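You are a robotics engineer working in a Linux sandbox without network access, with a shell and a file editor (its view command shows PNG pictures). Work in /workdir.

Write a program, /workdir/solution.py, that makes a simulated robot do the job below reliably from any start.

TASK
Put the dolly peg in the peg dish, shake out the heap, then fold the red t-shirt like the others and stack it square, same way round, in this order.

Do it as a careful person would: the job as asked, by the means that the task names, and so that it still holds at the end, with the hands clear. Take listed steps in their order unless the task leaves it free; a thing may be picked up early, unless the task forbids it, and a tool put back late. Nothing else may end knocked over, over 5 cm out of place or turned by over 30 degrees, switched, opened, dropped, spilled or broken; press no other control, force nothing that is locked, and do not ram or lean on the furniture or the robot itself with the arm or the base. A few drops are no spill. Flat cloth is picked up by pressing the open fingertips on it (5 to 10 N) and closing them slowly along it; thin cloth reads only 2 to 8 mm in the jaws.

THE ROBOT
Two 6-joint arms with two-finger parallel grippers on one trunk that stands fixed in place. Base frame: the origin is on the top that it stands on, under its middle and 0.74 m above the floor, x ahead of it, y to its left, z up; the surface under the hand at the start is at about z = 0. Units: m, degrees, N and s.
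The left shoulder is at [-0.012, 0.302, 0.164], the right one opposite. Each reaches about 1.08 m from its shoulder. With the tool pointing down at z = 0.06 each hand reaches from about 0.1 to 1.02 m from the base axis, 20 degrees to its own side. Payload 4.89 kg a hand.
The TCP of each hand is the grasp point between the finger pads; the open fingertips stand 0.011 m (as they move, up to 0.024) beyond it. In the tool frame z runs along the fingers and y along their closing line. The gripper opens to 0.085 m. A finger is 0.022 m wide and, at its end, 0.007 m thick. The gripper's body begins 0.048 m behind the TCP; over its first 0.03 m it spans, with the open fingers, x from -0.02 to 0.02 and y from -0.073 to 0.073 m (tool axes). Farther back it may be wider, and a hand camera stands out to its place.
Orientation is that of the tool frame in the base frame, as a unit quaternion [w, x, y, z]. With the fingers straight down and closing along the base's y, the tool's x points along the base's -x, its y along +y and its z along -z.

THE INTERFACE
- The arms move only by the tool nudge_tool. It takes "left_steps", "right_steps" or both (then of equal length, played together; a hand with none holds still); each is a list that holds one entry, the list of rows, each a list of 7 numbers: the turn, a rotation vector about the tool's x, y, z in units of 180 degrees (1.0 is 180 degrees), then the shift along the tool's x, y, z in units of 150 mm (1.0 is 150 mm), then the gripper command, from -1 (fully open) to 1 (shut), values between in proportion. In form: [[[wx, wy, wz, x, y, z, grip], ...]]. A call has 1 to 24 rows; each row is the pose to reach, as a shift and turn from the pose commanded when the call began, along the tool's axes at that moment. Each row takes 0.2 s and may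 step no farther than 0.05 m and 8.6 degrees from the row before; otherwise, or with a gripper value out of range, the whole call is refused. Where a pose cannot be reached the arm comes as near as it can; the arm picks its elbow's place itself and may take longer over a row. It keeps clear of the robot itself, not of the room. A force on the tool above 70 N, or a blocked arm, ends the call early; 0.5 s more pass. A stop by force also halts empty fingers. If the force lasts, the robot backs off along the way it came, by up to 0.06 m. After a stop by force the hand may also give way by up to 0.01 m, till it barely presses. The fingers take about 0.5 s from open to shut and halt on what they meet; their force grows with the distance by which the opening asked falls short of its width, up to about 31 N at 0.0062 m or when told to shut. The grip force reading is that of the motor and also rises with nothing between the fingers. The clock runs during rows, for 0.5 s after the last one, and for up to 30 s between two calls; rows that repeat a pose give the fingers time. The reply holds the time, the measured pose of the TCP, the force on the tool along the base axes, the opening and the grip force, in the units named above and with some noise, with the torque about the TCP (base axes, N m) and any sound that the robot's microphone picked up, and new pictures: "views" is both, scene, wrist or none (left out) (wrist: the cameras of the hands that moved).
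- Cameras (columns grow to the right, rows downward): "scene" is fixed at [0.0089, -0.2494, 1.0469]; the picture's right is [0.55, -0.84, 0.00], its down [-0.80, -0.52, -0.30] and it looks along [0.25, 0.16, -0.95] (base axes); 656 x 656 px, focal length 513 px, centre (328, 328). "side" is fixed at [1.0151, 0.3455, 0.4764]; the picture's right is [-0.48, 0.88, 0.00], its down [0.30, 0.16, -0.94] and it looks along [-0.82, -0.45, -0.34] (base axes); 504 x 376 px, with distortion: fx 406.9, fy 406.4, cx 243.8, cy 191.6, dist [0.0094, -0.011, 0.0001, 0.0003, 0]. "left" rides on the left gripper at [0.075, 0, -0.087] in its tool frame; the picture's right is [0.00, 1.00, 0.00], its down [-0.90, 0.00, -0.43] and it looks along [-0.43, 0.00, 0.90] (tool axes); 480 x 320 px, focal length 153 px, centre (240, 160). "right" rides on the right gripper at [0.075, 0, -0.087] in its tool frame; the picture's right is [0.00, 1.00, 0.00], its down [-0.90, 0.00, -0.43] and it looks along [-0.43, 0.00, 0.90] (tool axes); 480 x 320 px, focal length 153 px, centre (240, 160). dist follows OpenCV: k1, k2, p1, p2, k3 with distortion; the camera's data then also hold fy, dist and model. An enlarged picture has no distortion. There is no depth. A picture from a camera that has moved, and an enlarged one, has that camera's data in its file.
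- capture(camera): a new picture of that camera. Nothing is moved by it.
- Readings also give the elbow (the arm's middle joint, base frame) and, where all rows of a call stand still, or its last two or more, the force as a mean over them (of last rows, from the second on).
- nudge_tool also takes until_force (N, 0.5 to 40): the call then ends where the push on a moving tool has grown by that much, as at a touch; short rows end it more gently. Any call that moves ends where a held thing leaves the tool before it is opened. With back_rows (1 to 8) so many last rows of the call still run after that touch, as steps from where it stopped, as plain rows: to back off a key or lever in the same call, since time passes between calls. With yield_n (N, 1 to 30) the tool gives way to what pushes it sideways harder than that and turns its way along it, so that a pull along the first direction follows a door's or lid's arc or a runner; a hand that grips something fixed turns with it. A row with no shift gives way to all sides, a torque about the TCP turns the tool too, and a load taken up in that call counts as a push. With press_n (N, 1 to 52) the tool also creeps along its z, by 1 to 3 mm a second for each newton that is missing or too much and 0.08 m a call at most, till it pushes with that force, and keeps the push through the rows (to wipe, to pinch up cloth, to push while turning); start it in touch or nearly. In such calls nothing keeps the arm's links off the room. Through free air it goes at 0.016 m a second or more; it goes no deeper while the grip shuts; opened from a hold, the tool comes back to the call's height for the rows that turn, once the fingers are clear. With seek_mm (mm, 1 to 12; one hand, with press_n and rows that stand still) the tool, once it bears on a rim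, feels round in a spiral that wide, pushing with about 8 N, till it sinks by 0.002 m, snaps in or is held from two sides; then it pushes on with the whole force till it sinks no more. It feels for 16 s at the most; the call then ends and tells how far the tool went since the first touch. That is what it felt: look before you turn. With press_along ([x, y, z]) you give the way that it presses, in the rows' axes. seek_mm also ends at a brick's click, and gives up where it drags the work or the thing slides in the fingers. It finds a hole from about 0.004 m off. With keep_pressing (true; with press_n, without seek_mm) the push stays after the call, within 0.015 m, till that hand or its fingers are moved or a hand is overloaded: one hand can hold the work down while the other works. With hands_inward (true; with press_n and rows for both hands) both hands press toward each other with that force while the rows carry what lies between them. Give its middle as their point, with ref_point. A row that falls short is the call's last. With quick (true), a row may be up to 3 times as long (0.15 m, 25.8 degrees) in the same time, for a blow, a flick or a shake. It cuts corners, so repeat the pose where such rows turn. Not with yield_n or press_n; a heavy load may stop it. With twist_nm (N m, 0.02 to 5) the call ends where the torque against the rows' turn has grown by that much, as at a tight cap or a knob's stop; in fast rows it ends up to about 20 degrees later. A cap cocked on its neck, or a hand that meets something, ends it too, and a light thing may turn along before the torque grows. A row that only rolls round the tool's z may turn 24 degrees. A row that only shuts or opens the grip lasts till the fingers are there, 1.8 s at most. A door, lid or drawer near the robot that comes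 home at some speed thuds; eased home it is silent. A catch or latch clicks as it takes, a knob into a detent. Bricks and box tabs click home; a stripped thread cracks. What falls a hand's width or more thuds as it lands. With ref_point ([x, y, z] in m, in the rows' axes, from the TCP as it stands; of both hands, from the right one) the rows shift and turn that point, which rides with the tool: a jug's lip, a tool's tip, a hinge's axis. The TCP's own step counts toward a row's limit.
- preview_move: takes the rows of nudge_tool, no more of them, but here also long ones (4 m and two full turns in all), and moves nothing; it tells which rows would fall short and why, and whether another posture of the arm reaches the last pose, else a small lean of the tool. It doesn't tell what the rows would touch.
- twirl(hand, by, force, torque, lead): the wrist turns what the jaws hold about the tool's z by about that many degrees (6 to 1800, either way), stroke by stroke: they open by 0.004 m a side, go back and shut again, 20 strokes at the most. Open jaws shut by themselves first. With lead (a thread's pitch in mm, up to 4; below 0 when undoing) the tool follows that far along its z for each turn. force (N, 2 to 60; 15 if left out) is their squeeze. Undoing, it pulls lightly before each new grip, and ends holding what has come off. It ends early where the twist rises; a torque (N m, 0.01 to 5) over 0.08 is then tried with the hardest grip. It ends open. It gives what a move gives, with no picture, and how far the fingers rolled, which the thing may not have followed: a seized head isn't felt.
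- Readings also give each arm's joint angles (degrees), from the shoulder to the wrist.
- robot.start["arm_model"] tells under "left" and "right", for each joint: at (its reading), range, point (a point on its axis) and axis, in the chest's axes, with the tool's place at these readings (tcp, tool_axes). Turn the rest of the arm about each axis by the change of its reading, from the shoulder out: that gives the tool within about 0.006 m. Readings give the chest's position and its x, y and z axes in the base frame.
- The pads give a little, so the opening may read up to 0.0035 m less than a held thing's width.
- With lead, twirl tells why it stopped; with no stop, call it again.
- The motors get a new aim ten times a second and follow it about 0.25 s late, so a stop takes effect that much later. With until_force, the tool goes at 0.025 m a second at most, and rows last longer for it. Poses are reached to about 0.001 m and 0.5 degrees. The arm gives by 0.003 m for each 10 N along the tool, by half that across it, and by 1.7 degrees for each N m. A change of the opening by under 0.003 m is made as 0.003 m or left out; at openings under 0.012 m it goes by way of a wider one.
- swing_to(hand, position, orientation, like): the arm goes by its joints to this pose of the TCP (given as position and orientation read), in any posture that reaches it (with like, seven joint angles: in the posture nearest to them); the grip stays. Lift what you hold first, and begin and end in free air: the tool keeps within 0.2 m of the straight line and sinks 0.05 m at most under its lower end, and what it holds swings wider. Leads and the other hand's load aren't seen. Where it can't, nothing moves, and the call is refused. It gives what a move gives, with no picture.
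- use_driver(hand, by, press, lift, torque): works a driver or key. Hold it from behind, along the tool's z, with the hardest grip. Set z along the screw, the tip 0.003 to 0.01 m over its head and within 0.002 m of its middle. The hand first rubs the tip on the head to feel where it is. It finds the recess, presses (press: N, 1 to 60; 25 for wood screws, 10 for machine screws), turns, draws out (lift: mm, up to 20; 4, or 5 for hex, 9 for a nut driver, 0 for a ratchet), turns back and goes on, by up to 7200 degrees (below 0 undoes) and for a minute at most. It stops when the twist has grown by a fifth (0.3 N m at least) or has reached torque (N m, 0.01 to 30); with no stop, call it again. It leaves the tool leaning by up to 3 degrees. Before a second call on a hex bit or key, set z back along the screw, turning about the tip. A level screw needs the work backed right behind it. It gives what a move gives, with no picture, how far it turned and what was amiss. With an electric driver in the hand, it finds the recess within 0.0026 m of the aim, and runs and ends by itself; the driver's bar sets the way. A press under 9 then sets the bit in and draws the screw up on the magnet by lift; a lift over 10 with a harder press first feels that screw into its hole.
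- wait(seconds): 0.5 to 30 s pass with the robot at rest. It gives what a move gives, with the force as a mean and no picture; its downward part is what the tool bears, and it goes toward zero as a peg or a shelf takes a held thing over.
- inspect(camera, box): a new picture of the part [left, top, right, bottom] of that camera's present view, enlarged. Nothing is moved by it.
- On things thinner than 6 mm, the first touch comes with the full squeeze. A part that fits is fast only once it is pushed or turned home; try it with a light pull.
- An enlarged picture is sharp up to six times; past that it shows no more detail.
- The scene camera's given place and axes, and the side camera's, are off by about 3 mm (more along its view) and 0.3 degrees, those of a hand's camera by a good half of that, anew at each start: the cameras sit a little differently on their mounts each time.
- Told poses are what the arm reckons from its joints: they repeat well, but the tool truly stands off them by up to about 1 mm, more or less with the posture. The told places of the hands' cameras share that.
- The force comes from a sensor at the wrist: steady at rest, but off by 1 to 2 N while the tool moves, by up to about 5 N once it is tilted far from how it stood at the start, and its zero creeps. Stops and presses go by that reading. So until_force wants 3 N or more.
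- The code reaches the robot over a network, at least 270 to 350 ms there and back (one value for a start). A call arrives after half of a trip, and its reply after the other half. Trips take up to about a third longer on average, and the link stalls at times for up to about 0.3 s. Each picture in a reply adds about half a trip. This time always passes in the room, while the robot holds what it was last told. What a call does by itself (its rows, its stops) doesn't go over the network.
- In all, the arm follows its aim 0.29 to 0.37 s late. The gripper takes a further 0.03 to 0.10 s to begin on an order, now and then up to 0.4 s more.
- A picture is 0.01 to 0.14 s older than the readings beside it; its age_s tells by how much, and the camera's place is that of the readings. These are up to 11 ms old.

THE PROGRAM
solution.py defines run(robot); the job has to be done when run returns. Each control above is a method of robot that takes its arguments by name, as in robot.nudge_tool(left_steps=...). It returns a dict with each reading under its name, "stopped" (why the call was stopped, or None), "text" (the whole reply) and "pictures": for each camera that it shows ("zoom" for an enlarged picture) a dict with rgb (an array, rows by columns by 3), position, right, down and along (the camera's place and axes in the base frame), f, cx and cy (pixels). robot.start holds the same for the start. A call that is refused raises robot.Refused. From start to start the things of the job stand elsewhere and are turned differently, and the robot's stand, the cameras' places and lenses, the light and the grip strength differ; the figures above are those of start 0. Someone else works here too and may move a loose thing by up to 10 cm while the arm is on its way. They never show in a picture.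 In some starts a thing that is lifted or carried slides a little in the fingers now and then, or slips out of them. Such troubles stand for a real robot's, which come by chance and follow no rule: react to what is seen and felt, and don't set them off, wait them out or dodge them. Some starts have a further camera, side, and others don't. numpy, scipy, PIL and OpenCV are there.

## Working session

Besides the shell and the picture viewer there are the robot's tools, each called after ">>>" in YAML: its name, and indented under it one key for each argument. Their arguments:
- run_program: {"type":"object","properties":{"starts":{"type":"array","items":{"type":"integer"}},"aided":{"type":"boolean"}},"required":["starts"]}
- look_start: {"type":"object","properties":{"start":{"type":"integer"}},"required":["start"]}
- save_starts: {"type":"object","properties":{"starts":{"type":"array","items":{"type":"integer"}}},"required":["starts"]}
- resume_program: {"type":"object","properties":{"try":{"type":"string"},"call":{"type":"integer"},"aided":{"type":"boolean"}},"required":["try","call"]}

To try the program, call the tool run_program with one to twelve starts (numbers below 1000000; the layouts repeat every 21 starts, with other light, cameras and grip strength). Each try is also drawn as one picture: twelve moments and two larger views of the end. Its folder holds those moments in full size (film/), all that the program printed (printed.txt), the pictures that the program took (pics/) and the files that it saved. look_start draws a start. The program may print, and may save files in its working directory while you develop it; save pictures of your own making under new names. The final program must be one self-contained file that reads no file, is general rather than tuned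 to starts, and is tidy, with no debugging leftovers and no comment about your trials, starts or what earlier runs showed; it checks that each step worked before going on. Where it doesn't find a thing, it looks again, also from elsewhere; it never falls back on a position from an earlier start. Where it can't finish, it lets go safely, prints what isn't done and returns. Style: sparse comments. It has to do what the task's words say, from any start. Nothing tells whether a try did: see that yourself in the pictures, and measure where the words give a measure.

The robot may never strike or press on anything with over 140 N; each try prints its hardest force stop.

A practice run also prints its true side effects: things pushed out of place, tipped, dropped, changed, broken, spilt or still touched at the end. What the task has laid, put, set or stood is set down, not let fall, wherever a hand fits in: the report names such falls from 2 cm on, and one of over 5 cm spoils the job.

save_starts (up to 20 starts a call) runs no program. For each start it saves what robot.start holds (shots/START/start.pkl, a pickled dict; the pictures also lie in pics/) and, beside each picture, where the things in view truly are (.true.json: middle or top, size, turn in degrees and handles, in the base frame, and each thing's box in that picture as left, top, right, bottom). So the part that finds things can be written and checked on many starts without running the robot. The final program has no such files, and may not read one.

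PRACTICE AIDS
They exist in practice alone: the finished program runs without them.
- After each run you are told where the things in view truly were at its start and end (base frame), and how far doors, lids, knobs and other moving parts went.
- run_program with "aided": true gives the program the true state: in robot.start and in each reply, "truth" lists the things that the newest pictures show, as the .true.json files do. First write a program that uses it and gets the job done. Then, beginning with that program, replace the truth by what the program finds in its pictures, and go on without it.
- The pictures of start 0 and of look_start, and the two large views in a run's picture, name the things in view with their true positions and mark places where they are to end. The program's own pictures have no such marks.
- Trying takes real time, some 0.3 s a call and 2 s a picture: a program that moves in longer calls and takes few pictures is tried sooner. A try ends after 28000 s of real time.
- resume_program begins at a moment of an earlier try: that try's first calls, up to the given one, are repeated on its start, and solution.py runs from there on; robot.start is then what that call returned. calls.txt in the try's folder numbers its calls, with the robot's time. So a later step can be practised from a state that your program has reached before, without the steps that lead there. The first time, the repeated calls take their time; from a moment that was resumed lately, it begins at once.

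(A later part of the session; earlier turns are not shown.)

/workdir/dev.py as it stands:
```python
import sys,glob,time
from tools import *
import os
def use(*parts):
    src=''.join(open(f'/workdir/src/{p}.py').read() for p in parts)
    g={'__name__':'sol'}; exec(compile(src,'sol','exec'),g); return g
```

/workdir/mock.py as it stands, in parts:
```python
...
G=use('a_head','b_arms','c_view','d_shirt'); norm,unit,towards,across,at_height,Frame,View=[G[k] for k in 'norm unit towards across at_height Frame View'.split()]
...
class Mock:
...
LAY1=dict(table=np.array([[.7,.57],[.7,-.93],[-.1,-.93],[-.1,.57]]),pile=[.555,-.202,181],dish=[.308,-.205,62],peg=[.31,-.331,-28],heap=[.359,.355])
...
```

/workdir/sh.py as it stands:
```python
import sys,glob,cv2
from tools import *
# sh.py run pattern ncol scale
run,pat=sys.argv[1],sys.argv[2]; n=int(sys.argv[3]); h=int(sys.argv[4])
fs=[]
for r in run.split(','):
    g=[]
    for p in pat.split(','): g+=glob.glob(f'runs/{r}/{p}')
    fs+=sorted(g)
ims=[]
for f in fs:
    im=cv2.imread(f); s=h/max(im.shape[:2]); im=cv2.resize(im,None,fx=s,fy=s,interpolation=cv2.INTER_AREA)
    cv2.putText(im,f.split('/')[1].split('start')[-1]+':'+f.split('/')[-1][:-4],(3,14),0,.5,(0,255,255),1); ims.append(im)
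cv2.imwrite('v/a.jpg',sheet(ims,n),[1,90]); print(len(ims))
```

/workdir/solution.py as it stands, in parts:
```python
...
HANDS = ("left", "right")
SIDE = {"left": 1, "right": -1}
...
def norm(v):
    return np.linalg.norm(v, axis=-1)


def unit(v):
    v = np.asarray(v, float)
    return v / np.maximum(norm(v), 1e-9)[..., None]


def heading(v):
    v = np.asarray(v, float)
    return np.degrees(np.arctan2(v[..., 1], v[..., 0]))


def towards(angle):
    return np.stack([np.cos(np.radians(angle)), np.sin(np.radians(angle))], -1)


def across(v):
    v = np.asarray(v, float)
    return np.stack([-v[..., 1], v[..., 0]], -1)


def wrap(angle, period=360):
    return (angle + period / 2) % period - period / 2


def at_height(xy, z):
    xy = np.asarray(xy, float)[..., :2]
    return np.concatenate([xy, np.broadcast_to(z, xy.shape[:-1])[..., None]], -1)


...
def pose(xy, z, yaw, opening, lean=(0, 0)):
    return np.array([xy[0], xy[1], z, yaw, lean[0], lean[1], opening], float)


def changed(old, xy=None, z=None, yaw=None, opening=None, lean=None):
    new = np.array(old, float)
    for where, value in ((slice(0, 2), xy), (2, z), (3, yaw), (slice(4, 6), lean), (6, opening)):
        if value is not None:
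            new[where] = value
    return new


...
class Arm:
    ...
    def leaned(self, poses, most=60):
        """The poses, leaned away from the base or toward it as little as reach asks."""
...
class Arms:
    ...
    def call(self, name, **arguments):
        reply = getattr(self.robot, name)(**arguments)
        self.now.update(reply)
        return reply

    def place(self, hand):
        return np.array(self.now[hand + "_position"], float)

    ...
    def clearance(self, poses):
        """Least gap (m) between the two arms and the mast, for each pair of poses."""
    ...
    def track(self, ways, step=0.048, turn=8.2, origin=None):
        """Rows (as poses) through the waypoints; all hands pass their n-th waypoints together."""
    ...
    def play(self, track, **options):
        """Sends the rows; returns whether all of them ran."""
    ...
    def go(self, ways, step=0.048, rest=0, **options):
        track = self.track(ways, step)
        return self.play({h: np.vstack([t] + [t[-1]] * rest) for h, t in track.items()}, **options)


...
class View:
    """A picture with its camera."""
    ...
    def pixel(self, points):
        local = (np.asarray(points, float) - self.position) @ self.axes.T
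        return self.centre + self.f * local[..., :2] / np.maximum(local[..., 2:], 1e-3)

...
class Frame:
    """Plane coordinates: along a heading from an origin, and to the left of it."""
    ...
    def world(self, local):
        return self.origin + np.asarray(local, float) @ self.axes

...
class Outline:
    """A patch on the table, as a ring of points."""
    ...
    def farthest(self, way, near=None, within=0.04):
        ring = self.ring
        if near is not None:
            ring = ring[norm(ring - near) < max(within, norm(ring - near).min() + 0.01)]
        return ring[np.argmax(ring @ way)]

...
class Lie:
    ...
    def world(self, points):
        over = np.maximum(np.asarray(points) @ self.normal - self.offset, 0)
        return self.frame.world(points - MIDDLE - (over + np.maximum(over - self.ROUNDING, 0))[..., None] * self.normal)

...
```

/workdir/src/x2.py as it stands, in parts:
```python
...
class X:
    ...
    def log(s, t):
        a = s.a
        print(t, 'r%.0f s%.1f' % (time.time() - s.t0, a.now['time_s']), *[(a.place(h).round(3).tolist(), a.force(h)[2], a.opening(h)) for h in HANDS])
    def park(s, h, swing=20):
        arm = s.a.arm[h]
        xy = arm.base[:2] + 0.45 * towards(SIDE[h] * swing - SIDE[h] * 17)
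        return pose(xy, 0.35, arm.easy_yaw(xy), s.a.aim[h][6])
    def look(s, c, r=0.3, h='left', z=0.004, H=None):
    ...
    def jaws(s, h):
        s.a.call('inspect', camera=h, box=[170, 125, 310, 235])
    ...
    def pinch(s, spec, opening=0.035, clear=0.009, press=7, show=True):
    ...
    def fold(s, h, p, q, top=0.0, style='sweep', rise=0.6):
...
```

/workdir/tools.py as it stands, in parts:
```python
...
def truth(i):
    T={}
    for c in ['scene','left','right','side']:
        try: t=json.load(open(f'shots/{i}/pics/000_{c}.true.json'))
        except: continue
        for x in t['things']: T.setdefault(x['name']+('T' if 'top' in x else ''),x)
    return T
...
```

View /workdir/v/a.jpg

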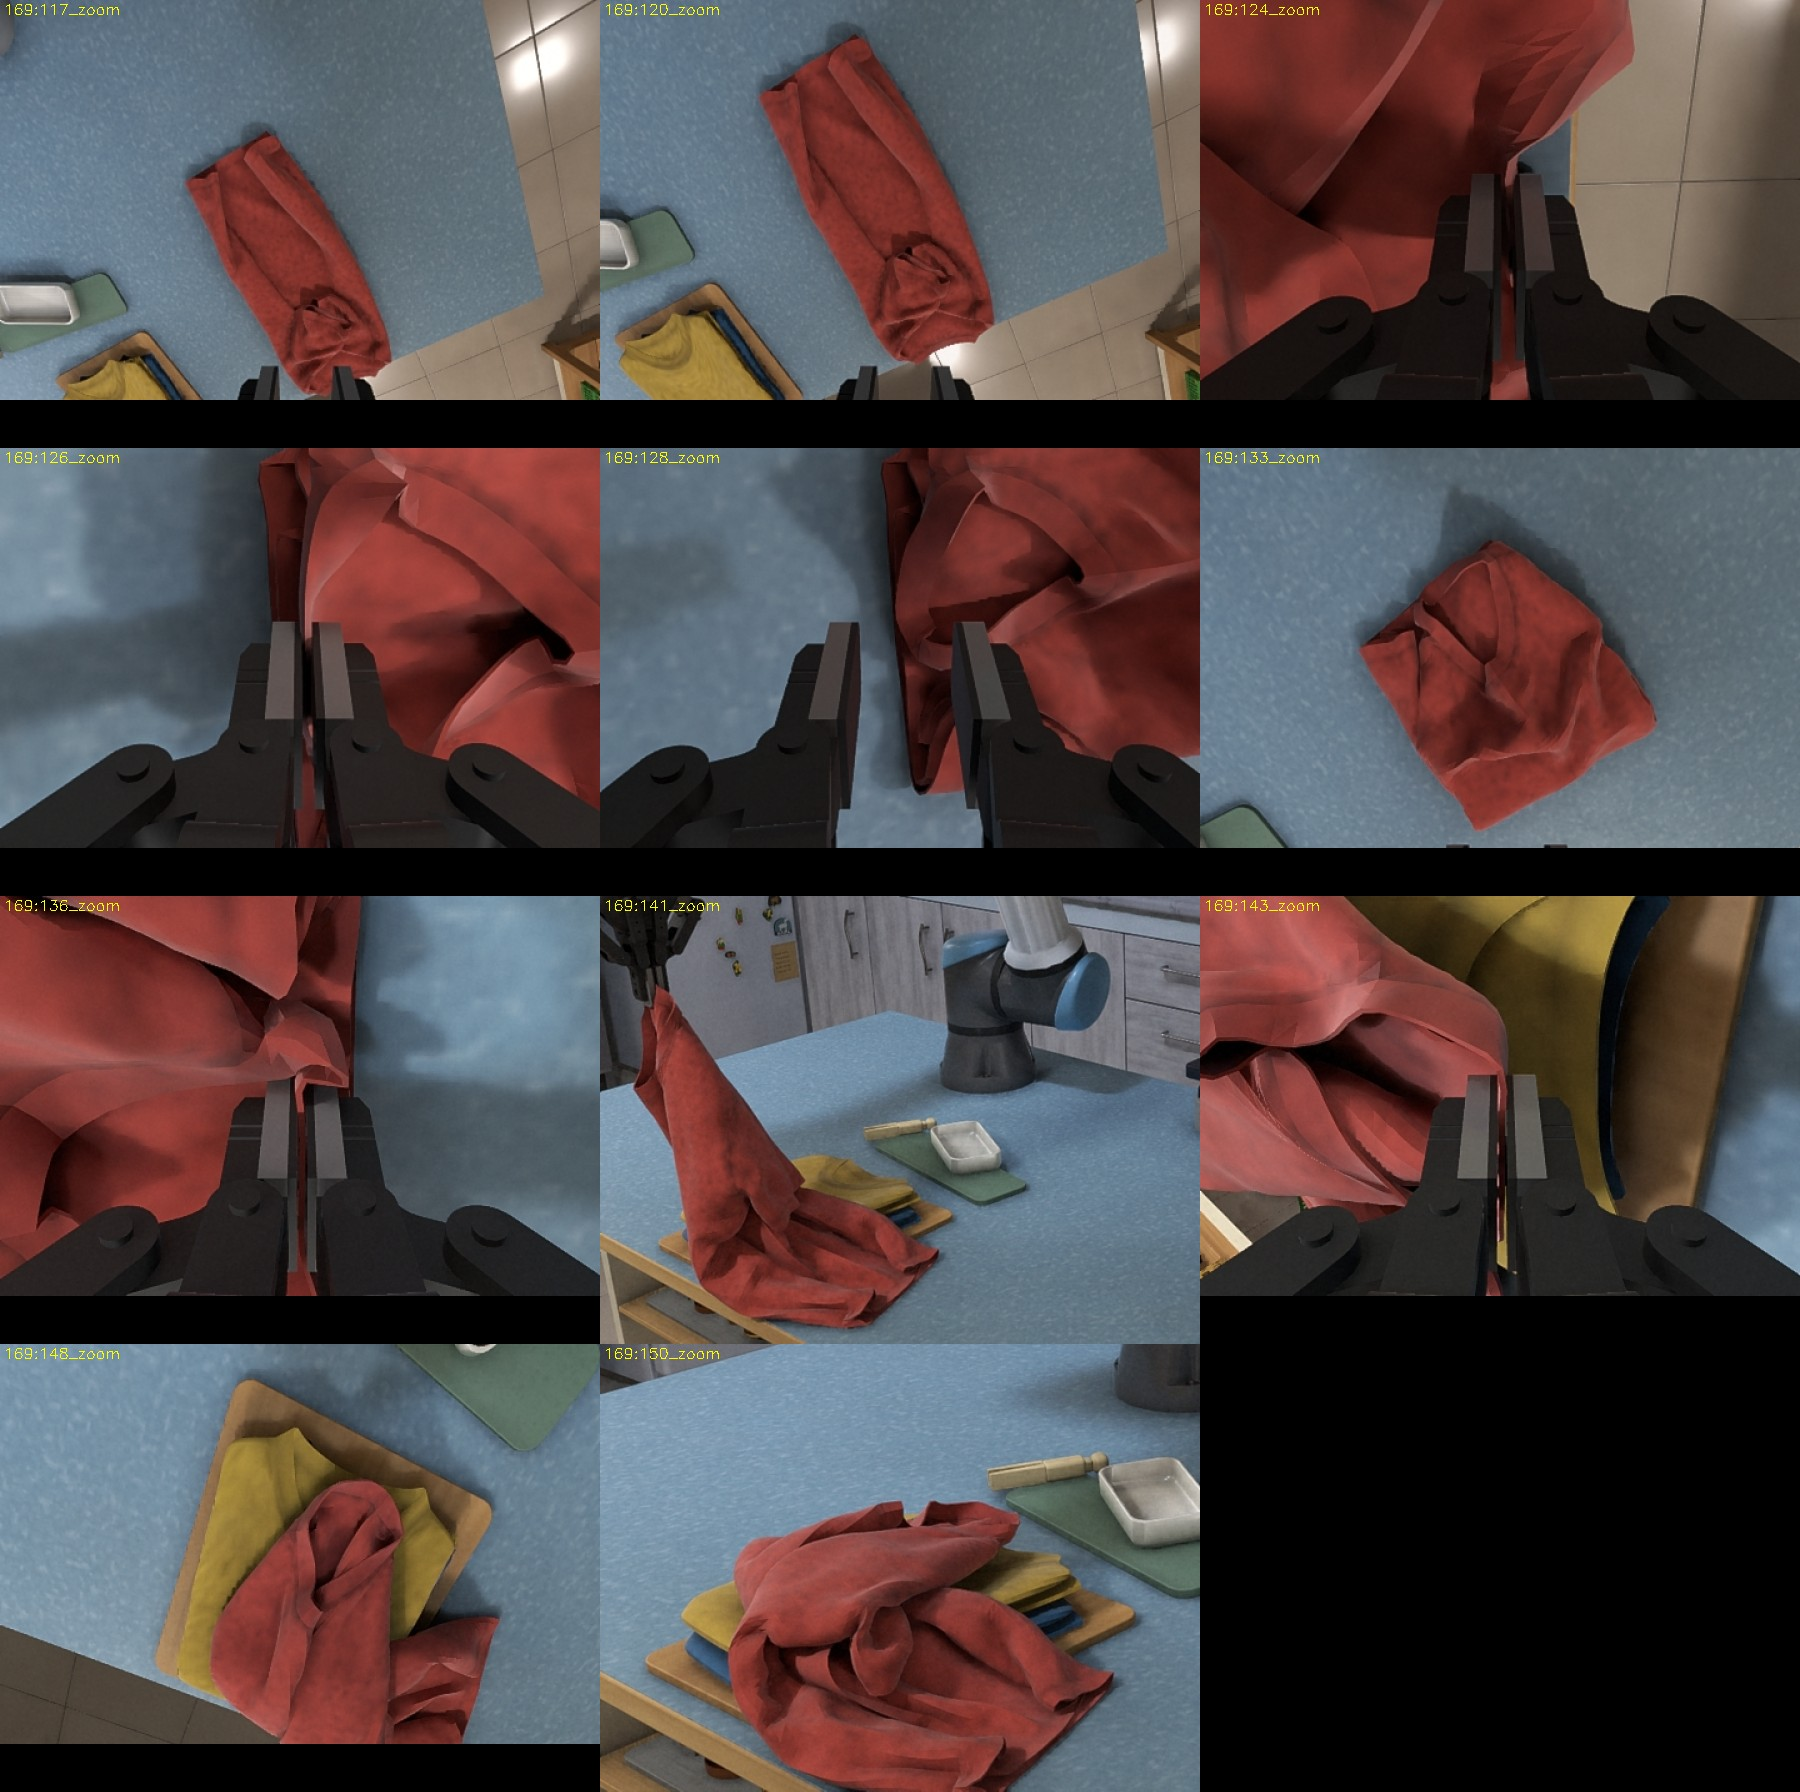

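```bash
cd /workdir; cat >> src/x2.py <<'E'
    def side(s, P, w=100):
        if not hasattr(s, 'sv'): s.sv = View(s.a.call('capture', camera='side')['pictures']['side'])
        uv = s.sv.pixel(P)
        s.a.call('inspect', camera='side', box=[int(np.clip(v, 0, m)) for v, m in zip((*(uv - [w, w * .75]), *(uv + [w, w * .75])), (503, 375, 503, 375))])
    def scoop(s, spec, opening=0.04, lean=7, press=9):
        a = s.a
        ways = {h: [pose(p, z, s.yaw(h, p, d), opening, -d * lean) for z in (0.11, 0.045)] for h, (p, d) in spec.items()}
        for h in HANDS:
            if h not in ways: ways[h] = [s.park(h)] * 2
        a.go(ways)
        a.play({h: [a.aim[h]] * 9 for h in spec}, press_n=press)
        s.log('pressed')
        for h in spec: s.jaws(h)
        a.play({h: [a.aim[h], changed(a.aim[h], opening=0)] for h in spec}, press_n=press)
        s.log('pinched')
        for h in spec: s.jaws(h)
E
cat > src/e8.py <<'E'
def run(robot):
    e = X(robot); a = e.a
    hem, nape = np.array([0.27853751, 0.19846245]), np.array([0.69216016, 0.1854502])
    u = unit(nape - hem)
    h = 'right'
    e.pinch({h: (hem + 0.009 * u, -u)})
    a.go({h: [changed(a.aim[h], z=0.035), changed(a.aim[h], hem - 0.05 * u, 0.035)]})
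    hem, nape = hem - 0.055 * u, nape - 0.055 * u
    e.fold(h, hem + 0.005 * u, nape - 0.015 * u, 0.008, 'lean', 0.7)
    o = e.look(nape - 0.09 * u, 0.17, z=0.004, H=0.4)
    e.side([*nape - 0.1 * u, 0.02])
    p = o.ring[np.argmin(norm(o.ring - nape))]
    h = 'right'
    e.scoop({h: (p - 0.014 * u, u)})
    q = a.aim[h]
    P, d = np.array([0.555, -0.202]), towards(181)
    yaw = q[3] + wrap(heading(d) - heading(-u))
    a.go({h: [changed(q, q[:2] - 0.05 * u, 0.15), changed(q, q[:2] - 0.14 * u, 0.33, lean=(0, 0))]}, rest=2)
    e.side(a.place(h) - [0, 0, 0.13], 130)
    a.go({h: [changed(a.aim[h], P - d * 0.135, 0.33, yaw)]}, rest=3)
    e.side(a.place(h) - [0, 0, 0.13], 130)
    end = P + d * (0.115 - 0.016 - 0.004)
    q = a.aim[h]
    way = [changed(q, P - d * 0.13, 0.29), changed(q, P - d * 0.07, 0.235, lean=-d * 10), changed(q, P + d * 0.03, 0.15, lean=-d * 25), changed(q, end + d * 0.015, 0.09, lean=-d * 40)]
    a.go({h: way}, step=0.03, rest=1)
    e.jaws(h)
    q = a.aim[h]
    a.go({h: [changed(q, opening=0.024), changed(q, opening=0.024), changed(q, q[:2] + d * 0.03, 0.108, opening=0.024), changed(q, q[:2] + d * 0.04, 0.18, opening=0.024)]}, step=0.03)
    e.look(P, 0.17, 'right', 0.06, H=0.42)
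    e.side([*P, 0.05], 80)
E
cat src/{a_head,b_arms,c_view,d_shirt,x_model,x2,e8}.py > solution.py
```

```text
(no output)
```

>>> resume_program:
  try: "009_start169"
  call: 89
  aided: true

```text
start 169: the program ran to its end; ended at 259 s after 29 calls; force stops 0; side effects: none; picture: runs/011_start169/film.png
truly, at the start (base frame, m): dolly peg middle [0.31, -0.331, 0.016], turned -28.0 degrees; peg dish top [0.308, -0.205, 0.012], turned 62.0 degrees; red t-shirt middle [0.359, 0.355, 0.032], its own corners (two of the hem, then the upper outer ends) [[0.377, 0.361, 0.021], [0.358, 0.369, 0.001], [0.331, 0.298, 0.001], [0.349, 0.462, 0.007]], the middle of its top edge [0.297, 0.367, 0.001], 20% lying open; folded yellow t-shirt middle [0.555, -0.202, 0.039], turned 91.0 degrees; folded blue t-shirt middle [0.556, -0.194, 0.018], turned 89.0 degrees; linen board middle [0.556, -0.197, 0.004], turned 90.0 degrees; peg board middle [0.337, -0.208, 0.004], turned 81.0 degrees; peg dish middle [0.308, -0.205, 0.02], turned 62.0 degrees
truly, at the end (base frame, m): dolly peg middle [0.31, -0.331, 0.016], turned -28.0 degrees; peg dish top [0.308, -0.205, 0.012], turned 62.0 degrees; red t-shirt middle [0.567, -0.21, 0.069], its own corners (two of the hem, then the upper outer ends) [[0.517, -0.115, 0.051], [0.462, -0.165, 0.063], [0.588, -0.237, 0.074], [0.568, -0.188, 0.065]], the middle of its top edge [0.465, -0.202, 0.07], 25% lying open; folded yellow t-shirt middle [0.555, -0.202, 0.039], turned 91.0 degrees; folded blue t-shirt middle [0.556, -0.194, 0.018], turned 89.0 degrees; linen board middle [0.556, -0.197, 0.004], turned 90.0 degrees; peg board middle [0.337, -0.208, 0.004], turned 81.0 degrees; peg dish middle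 [0.308, -0.205, 0.02], turned 62.0 degrees
gap 0.064 [array([0., 0.]), array([0., 0.])]
pinched r14 s207.3 ([0.509, 0.444, 0.35], np.float64(-0.1), 0.0221) ([0.287, 0.199, 0.027], np.float64(7.5), 0.004)
look [  0.551   0.187 176.456   0.226   0.205] [{'own_corners': [[0.595, 0.244, 0.055], [0.649, 0.218, 0.013], [0.513, 0.171, 0.007], [0.542, 0.226, 0.014]], 'neck': [0.638, 0.189, 0.002], 'lies_open': 0.27, 'top_z': 0.057}]
pressed r83 s231.8 ([0.509, 0.443, 0.35], np.float64(-0.6), 0.0221) ([0.63, 0.186, 0.026], np.float64(8.0), 0.0387)
pinched r116 s238.5 ([0.509, 0.443, 0.35], np.float64(-0.6), 0.0221) ([0.63, 0.187, 0.028], np.float64(9.8), 0.0072)
look [  0.555  -0.209 173.056   0.244   0.202] [{'own_corners': [[0.517, -0.115, 0.051], [0.462, -0.165, 0.063], [0.588, -0.237, 0.074], [0.568, -0.188, 0.065]], 'neck': [0.465, -0.202, 0.07], 'lies_open': 0.25, 'top_z': 0.112}]
```

```bash
cd /workdir; python3 sh.py 011_start169 'pics/*zoom.png' 4 480
```

```text
13
```

View /workdir/v/a.jpg

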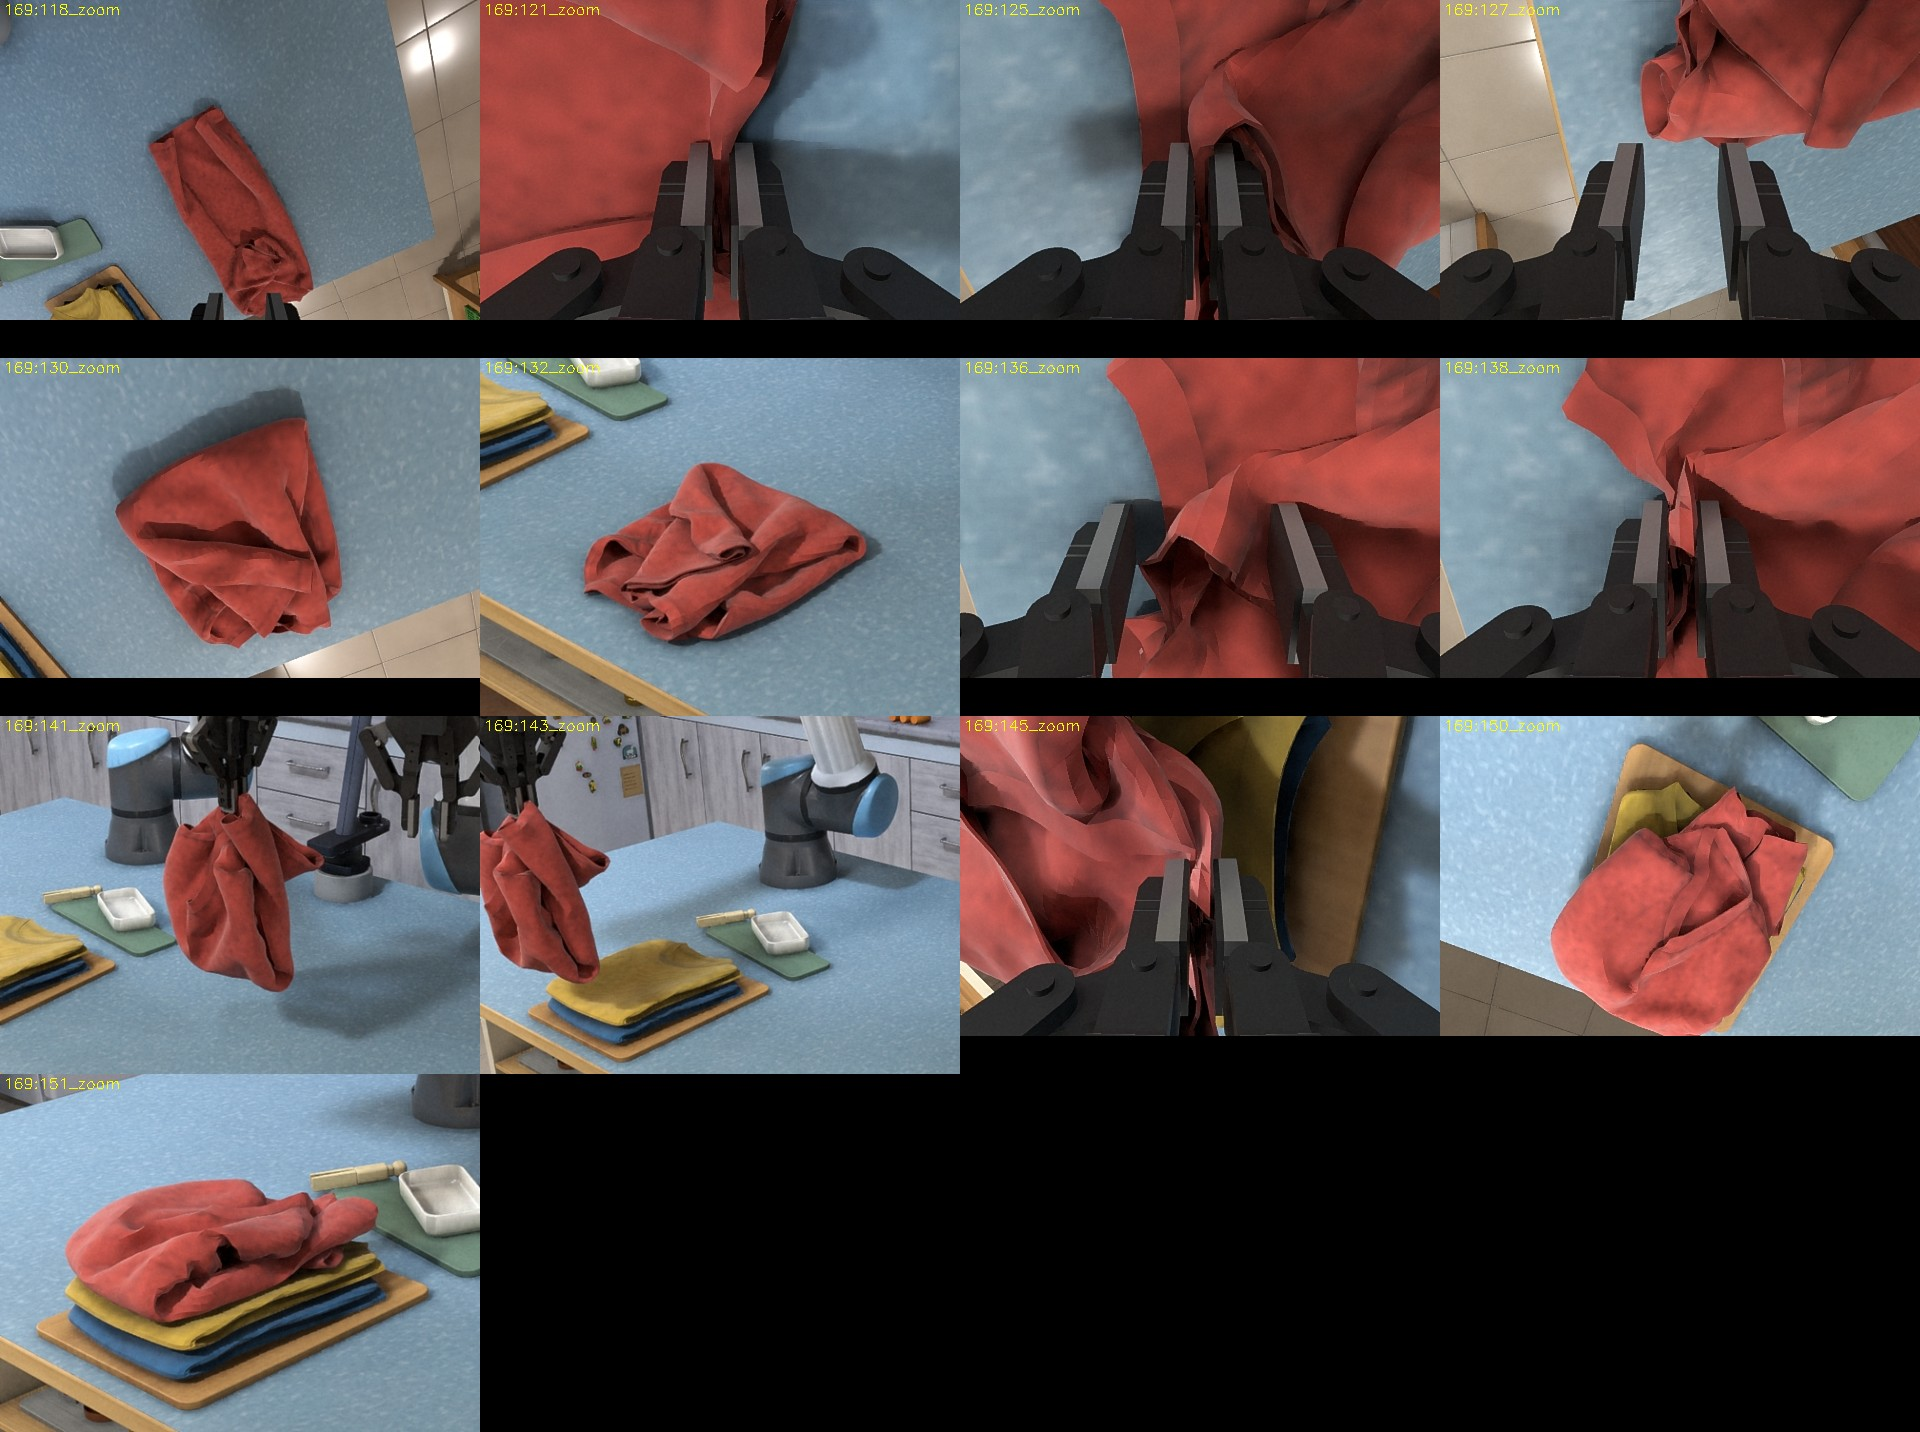

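```bash
cd /workdir; cat > src/e9.py <<'E'
def run(robot):
    e = X(robot); a = e.a
    o = Outline(np.array([[0.278, .1], [0.278, .29], [.69, .29], [.69, .1]]))
    hem, nape = np.array([0.27853751, 0.19846245]), np.array([0.69216016, 0.1854502])
    u = unit(nape - hem); n = across(u)
    h = 'right'
    e.pinch({h: (hem + 0.009 * u, -u)}, show=False)
    q = a.aim[h]
    a.go({h: [changed(q, z=0.03), changed(q, hem - 0.035 * u, 0.03), changed(q, hem - 0.035 * u, 0.03, opening=0.022), changed(q, hem - 0.06 * u, 0.035, opening=0.022), changed(q, hem - 0.06 * u, 0.15, opening=0.022)]})
    o = e.look([0.5, 0.19], 0.27, z=0.008)
    c = {h: o.farthest(u + SIDE[h] * n * 1.2) for h in HANDS}
    print(c)
    tilt = 12
    P0 = {h: pose(c[h] - SIDE[h] * n * 0.016 - u * 0.006, 0.12, -90 * SIDE[h] + heading(u), 0.04, -u * 6 - SIDE[h] * n * tilt) for h in HANDS}
    print('gap', a.clearance(P0))
    a.go({h: [changed(P0[h], P0[h][:2] + SIDE[h] * n * 0.05, 0.25), P0[h], changed(P0[h], z=0.045)] for h in HANDS})
    a.play({h: [a.aim[h]] * 9 + [changed(a.aim[h], opening=0)] for h in HANDS}, press_n=8)
    e.log('pinched')
    for h in HANDS: e.jaws(h)
    w = norm(a.place('left') - a.place('right')) + 0.004
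    P, d = np.array([0.555, -0.202]), towards(181)
    def at(c, z, ang, lean=0, op=0):
        u = towards(ang); n = across(u)
        return {h: pose(c + SIDE[h] * n * w / 2, z, ang - 90 * SIDE[h], op, u * lean - SIDE[h] * n * tilt) for h in HANDS}
    def go(seq, **kw):
        ways = {h: [s[h] for s in seq] for h in HANDS}
        print('gap', a.clearance({h: a.arm[h].leaned(t) for h, t in a.track(ways).items()}).min().round(3))
        a.go(ways, **kw)
    m = (a.place('left') + a.place('right'))[:2] / 2
    go([at(m - 0.06 * u, 0.2, -2), at(m - 0.2 * u, 0.42, -2), at(m - 0.25 * u, 0.51, -2)], rest=2)
    e.side([0.42, 0.19, 0.28], 170)
    go([at(P + d * 0.105, 0.51, 1)], rest=5)
    e.side([0.45, -0.2, 0.25], 150)
    go([at(P + d * 0.1, 0.47, 1), at(P - d * 0.115, 0.275, 1)], step=0.03)
    e.side([*P, 0.13], 100)
    end = P + d * 0.09
    go([at(P - d * 0.07, 0.255, 1, 5), at(P + d * 0.03, 0.17, 1, 20), at(end + d * 0.012, 0.095, 1, 35)], step=0.03, rest=1)
    for h in HANDS: e.jaws(h)
    go([at(end + d * 0.012, 0.095, 1, 35, 0.024)] * 2 + [at(end + d * 0.04, 0.11, 1, 35, 0.024), at(end + d * 0.05, 0.2, 1, 35, 0.024)], step=0.03)
    a.go({'left': [e.park('left')]})
    e.look(P, 0.17, 'right', 0.06, H=0.46)
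    e.side([*P, 0.05], 80)
E
cat src/{a_head,b_arms,c_view,d_shirt,x_model,x2,e9}.py > solution.py; python3 mock.py
```

```text
gap 0.064 [array([0., 0.]), array([0., 0.])]
pinched r0 s6.4 ([0.509, 0.444, 0.35], np.float64(0.0), np.float64(0.085)) ([0.288, 0.198, 0.026], np.float64(0.0), 0.003)
look [ 0.44   0.248 72.952  0.445  0.393] []
{'left': array([0.54837074, 0.44701955]), 'right': array([ 0.51761146, -0.00812402])}
gap [0.17790218]
pinched r1 s21.0 ([0.542, 0.431, 0.026], np.float64(0.0), 0.003) ([0.512, 0.008, 0.026], np.float64(0.0), 0.003)
gap 0.073
   MOCK 11 left reach
   MOCK 11 left reach
   MOCK 11 left reach
   MOCK 11 left reach
   MOCK 11 left twist
   MOCK 11 left reach
   MOCK 11 left twist
   MOCK 11 left reach
   MOCK 11 left twist
   MOCK 11 left reach
   MOCK 11 left twist
   MOCK 11 left reach
   MOCK 11 left twist
   MOCK 11 left reach
   MOCK 11 left twist
   MOCK 11 left reach
   MOCK 11 left twist
   MOCK 12 left reach
   MOCK 12 left twist
   MOCK 12 left reach
   MOCK 12 left twist
   MOCK 12 left reach
   MOCK 12 left twist
   MOCK 12 left reach
   MOCK 12 left twist
   MOCK 12 left reach
   MOCK 12 left twist
   MOCK 12 left reach
   MOCK 12 left twist
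gap 0.104
   MOCK 15 left reach
   MOCK 15 left twist
   MOCK 15 left reach
   MOCK 15 left twist
   MOCK 15 left reach
   MOCK 15 left twist
   MOCK 15 left reach
   MOCK 15 left twist
   MOCK 15 left reach
   MOCK 15 left twist
   MOCK 15 left reach
   MOCK 15 left twist
   MOCK 15 left reach
   MOCK 15 left twist
   MOCK 15 left reach
   MOCK 15 left twist
   MOCK 15 left reach
   MOCK 15 left twist
   MOCK 15 left reach
   MOCK 15 left reach
   MOCK 15 left reach
   MOCK 15 left reach
gap 0.163
gap 0.144
gap 0.048
look [ 0.534 -0.215 93.677  0.33   0.16 ] []
1.8807384967803955 56.000000000000135
```

```bash
cd /workdir; cat > t3.py <<'E'
from mock import *
import solution
m=Mock(169,LAY1,flat=(.5,.19,-2,-1)); c=m.c
U=c.U.copy(); U[:,1]=np.clip(U[:,1],-.095,.095)*2-U[:,1]; c.X=at_height(Frame((.5,.19),-2).world(U-G['MIDDLE']),0)
solution.run(m)
E
python3 t3.py | uniq
```

```text
gap 0.064 [array([0., 0.]), array([0., 0.])]
pinched r0 s6.4 ([0.509, 0.444, 0.35], np.float64(0.0), np.float64(0.085)) ([0.288, 0.198, 0.026], np.float64(0.0), 0.003)
look [0.453 0.185 0.791 0.423 0.21 ] []
{'left': array([0.63050704, 0.28977571]), 'right': array([0.63779131, 0.08284389])}
gap [0.13668832]
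pinched r1 s21.0 ([0.624, 0.274, 0.026], np.float64(0.0), 0.003) ([0.632, 0.099, 0.026], np.float64(0.0), 0.003)
gap 0.138
gap 0.14
gap 0.141
gap 0.106
look [ 0.518 -0.201 88.095  0.211  0.175] []
```

>>> resume_program:
  try: "009_start169"
  call: 89
  aided: true

```text
start 169: the program ran to its end; ended at 255 s after 26 calls; force stops 0; side effects: none; picture: runs/012_start169/film.png
truly, at the start (base frame, m): dolly peg middle [0.31, -0.331, 0.016], turned -28.0 degrees; peg dish top [0.308, -0.205, 0.012], turned 62.0 degrees; red t-shirt middle [0.359, 0.355, 0.032], its own corners (two of the hem, then the upper outer ends) [[0.377, 0.361, 0.021], [0.358, 0.369, 0.001], [0.331, 0.298, 0.001], [0.349, 0.462, 0.007]], the middle of its top edge [0.297, 0.367, 0.001], 20% lying open; folded yellow t-shirt middle [0.555, -0.202, 0.039], turned 91.0 degrees; folded blue t-shirt middle [0.556, -0.194, 0.018], turned 89.0 degrees; linen board middle [0.556, -0.197, 0.004], turned 90.0 degrees; peg board middle [0.337, -0.208, 0.004], turned 81.0 degrees; peg dish middle [0.308, -0.205, 0.02], turned 62.0 degrees
truly, at the end (base frame, m): dolly peg middle [0.31, -0.331, 0.016], turned -28.0 degrees; peg dish top [0.308, -0.205, 0.012], turned 62.0 degrees; red t-shirt middle [0.527, -0.209, 0.061], its own corners (two of the hem, then the upper outer ends) [[0.434, -0.262, 0.012], [0.425, -0.129, 0.012], [0.543, -0.225, 0.055], [0.573, -0.237, 0.056]], the middle of its top edge [0.432, -0.209, 0.055], 28% lying open; folded yellow t-shirt middle [0.555, -0.202, 0.039], turned 91.0 degrees; folded blue t-shirt middle [0.556, -0.194, 0.018], turned 89.0 degrees; linen board middle [0.556, -0.197, 0.004], turned 90.0 degrees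; peg board middle [0.337, -0.208, 0.004], turned 81.0 degrees; peg dish middle [0.308, -0.205, 0.02], turned 62.0 degrees
gap 0.064 [array([0., 0.]), array([0., 0.])]
pinched r15 s207.3 ([0.509, 0.444, 0.349], np.float64(-0.3), 0.0221) ([0.287, 0.199, 0.027], np.float64(6.6), 0.004)
look [  0.441   0.193 179.507   0.433   0.194] [{'own_corners': [[0.228, 0.148, 0.009], [0.238, 0.216, 0.014], [0.524, 0.172, 0.007], [0.544, 0.219, 0.03]], 'neck': [0.65, 0.188, 0.002], 'lies_open': 0.53, 'top_z': 0.033}]
{'left': array([0.6375038 , 0.27516824]), 'right': array([0.63538851, 0.10983563])}
gap [0.09500071]
pinched r54 s224.7 ([0.628, 0.255, 0.028], np.float64(7.5), 0.004) ([0.628, 0.13, 0.029], np.float64(9.6), 0.0045)
gap 0.088
gap 0.091
gap 0.091
gap 0.084
gap 0.082
look [ 0.521 -0.21  87.996  0.228  0.199] [{'own_corners': [[0.434, -0.262, 0.012], [0.425, -0.129, 0.012], [0.543, -0.225, 0.055], [0.573, -0.237, 0.056]], 'neck': [0.432, -0.209, 0.055], 'lies_open': 0.28, 'top_z': 0.089}]
```

```bash
cd /workdir; python3 sh.py 012_start169 'pics/*zoom.png' 4 480
```

```text
11
```

View /workdir/v/a.jpg

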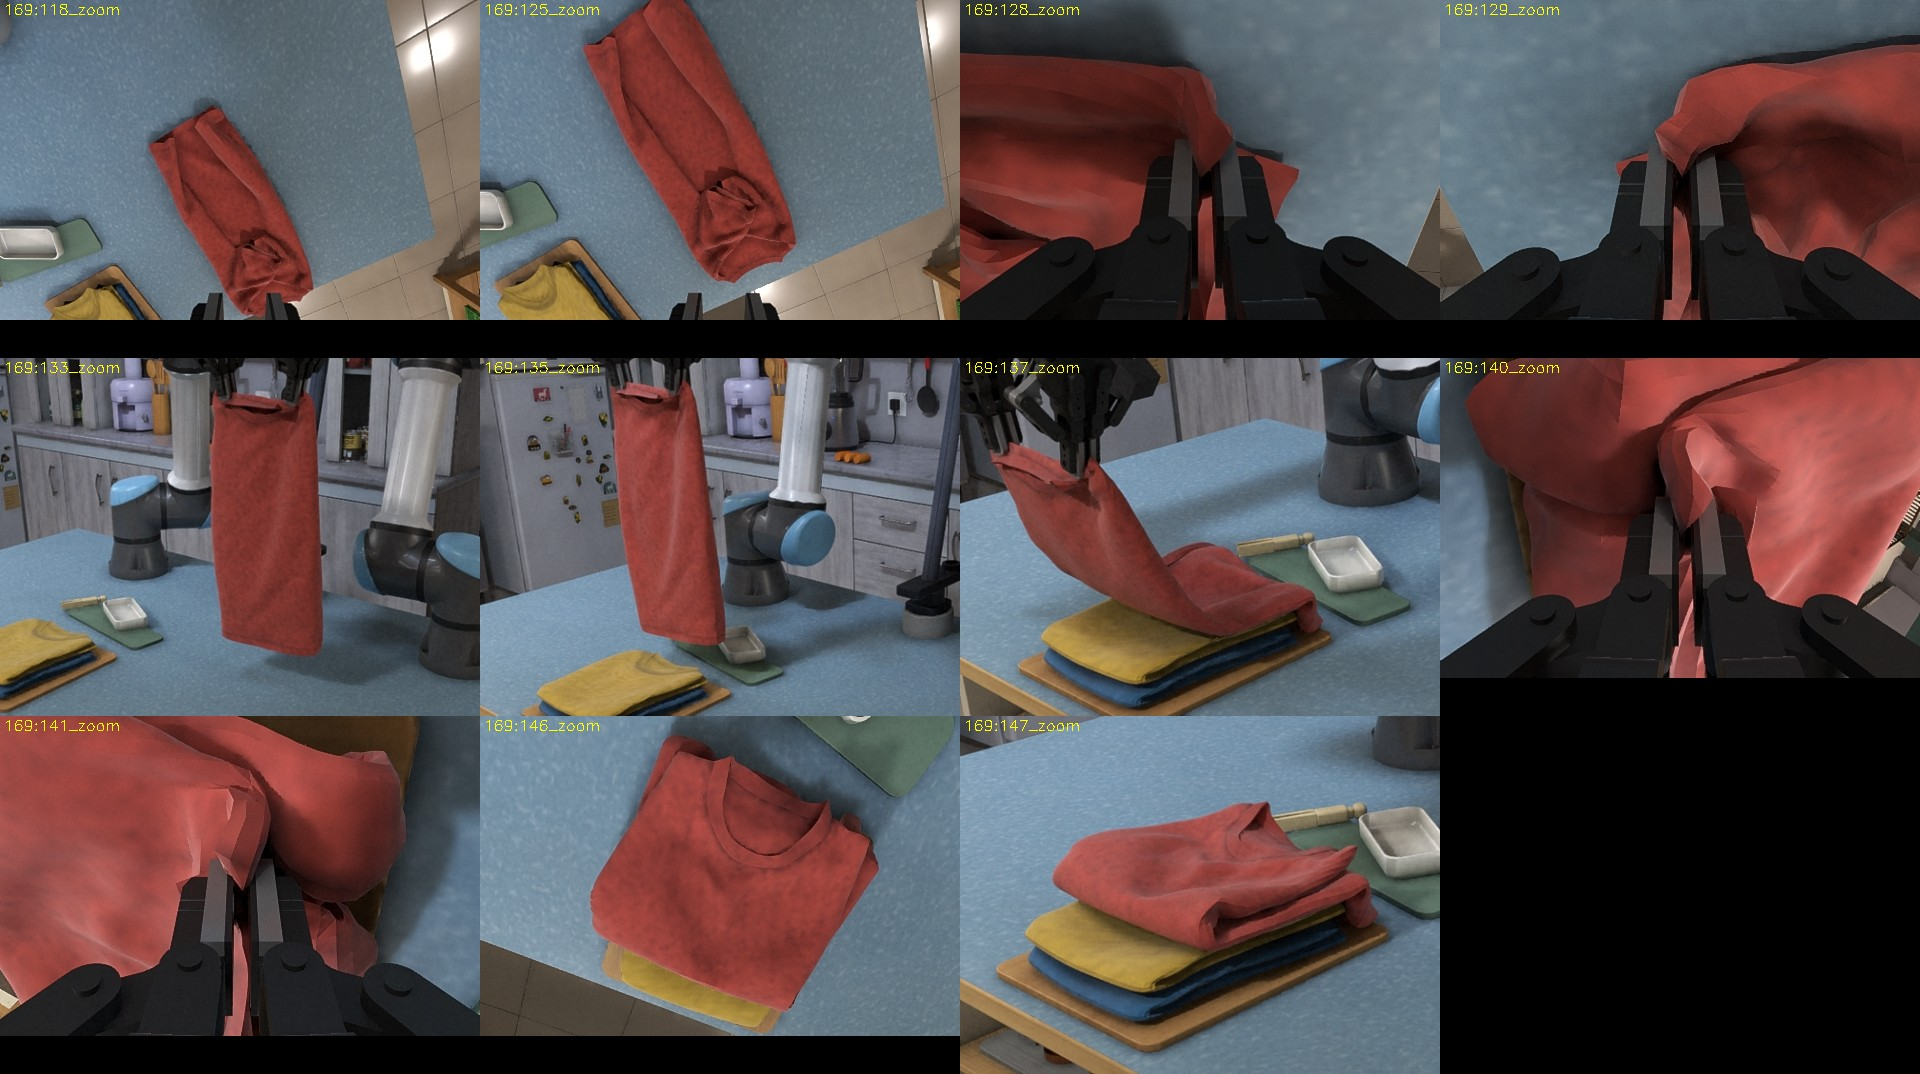

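```bash
cd /workdir; cat > t4.py <<'E'
from dev import *
L={}
for i in sorted(int(d) for d in os.listdir('shots')):
    T=truth(i); l=L.setdefault(i%21,{})
    for k,n in (('pile','folded yellow t-shirt'),('linen','linen board'),('blue','folded blue t-shirt'),('dish','peg dish'),('peg','dolly peg'),('heap','red t-shirt'),('board','peg board')):
        if n in T:
            v=T[n]['centre'][:2]+([T[n]['yaw']] if 'yaw' in T[n] else [])
            if k in l and np.abs(np.array(l[k])-v).max()>.002: print('differs',i,k,l[k],v)
            l.setdefault(k,v)
for i in L: print(i,{k:L[i].get(k) for k in ('pile','dish','board')}, '' if 'pile' in L[i] else L[i])
json.dump(L,open('lay.json','w'))
E
python3 t4.py
```

```text
differs 85 pile [0.555, -0.202, 91.0] [0.555, -0.202, 92.0]
0 {'pile': None, 'dish': [0.31, 0.09, -90.0], 'board': [0.31, 0.15, -90.0]} {'dish': [0.31, 0.09, -90.0], 'peg': [0.318, 0.229, -53.0], 'heap': [0.305, -0.455], 'board': [0.31, 0.15, -90.0]}
1 {'pile': [0.555, -0.202, 91.0], 'dish': [0.308, -0.205, 62.0], 'board': [0.337, -0.208, 81.0]} 
2 {'pile': [0.289, -0.19, 45.0], 'dish': [0.228, 0.051, 42.0], 'board': [0.183, 0.011, 42.0]} 
3 {'pile': [0.602, -0.26, 90.0], 'dish': [0.382, -0.175, 96.0], 'board': [0.389, -0.235, 96.0]} 
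4 {'pile': None, 'dish': None, 'board': None} {'peg': [0.022, -0.116, 116.0], 'heap': [0.525, 0.367]}
5 {'pile': [0.393, 0.046, 43.0], 'dish': [0.27, 0.274, 113.0], 'board': [0.287, 0.252, 39.0]} 
6 {'pile': [0.603, -0.161, 95.0], 'dish': [0.406, -0.177, 91.0], 'board': [0.407, -0.237, 91.0]} 
7 {'pile': [0.579, -0.178, 86.0], 'dish': [0.338, -0.149, -167.0], 'board': [0.384, -0.145, 89.0]} 
8 {'pile': [0.424, -0.211, 89.0], 'dish': [0.235, -0.127, 89.0], 'board': [0.234, -0.187, 89.0]} 
9 {'pile': [0.285, -0.189, 44.0], 'dish': [0.188, -0.018, 41.0], 'board': [0.143, -0.057, 41.0]} 
10 {'pile': [0.213, -0.261, 54.0], 'dish': [0.147, -0.056, 45.0], 'board': None} 
11 {'pile': [0.585, -0.085, 90.0], 'dish': [0.355, -0.118, -174.0], 'board': [0.375, -0.136, 77.0]} 
12 {'pile': [0.279, -0.222, 46.0], 'dish': [0.199, -0.021, 34.0], 'board': [0.15, -0.055, 34.0]} 
13 {'pile': [0.586, -0.231, 86.0], 'dish': [0.372, -0.159, 88.0], 'board': [0.37, -0.219, 88.0]} 
14 {'pile': [0.248, -0.225, 52.0], 'dish': [0.134, -0.057, 45.0], 'board': None} 
15 {'pile': [0.228, -0.246, 43.0], 'dish': [0.121, -0.075, 47.0], 'board': None} 
16 {'pile': [0.589, -0.233, 100.0], 'dish': [0.381, -0.153, 92.0], 'board': [0.383, -0.213, 92.0]} 
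17 {'pile': None, 'dish': [0.159, -0.03, 42.0], 'board': None} {'peg': [0.056, -0.094, -105.0], 'heap': [0.443, 0.362], 'dish': [0.159, -0.03, 42.0]}
18 {'pile': [0.533, -0.166, 101.0], 'dish': [0.335, -0.086, 86.0], 'board': [0.331, -0.146, 86.0]} 
19 {'pile': [0.549, -0.171, 89.0], 'dish': [0.335, -0.137, 85.0], 'board': [0.33, -0.197, 85.0]} 
20 {'pile': [0.483, 0.091, 48.0], 'dish': [0.341, 0.226, 49.0], 'board': [0.302, 0.181, 49.0]} 
```

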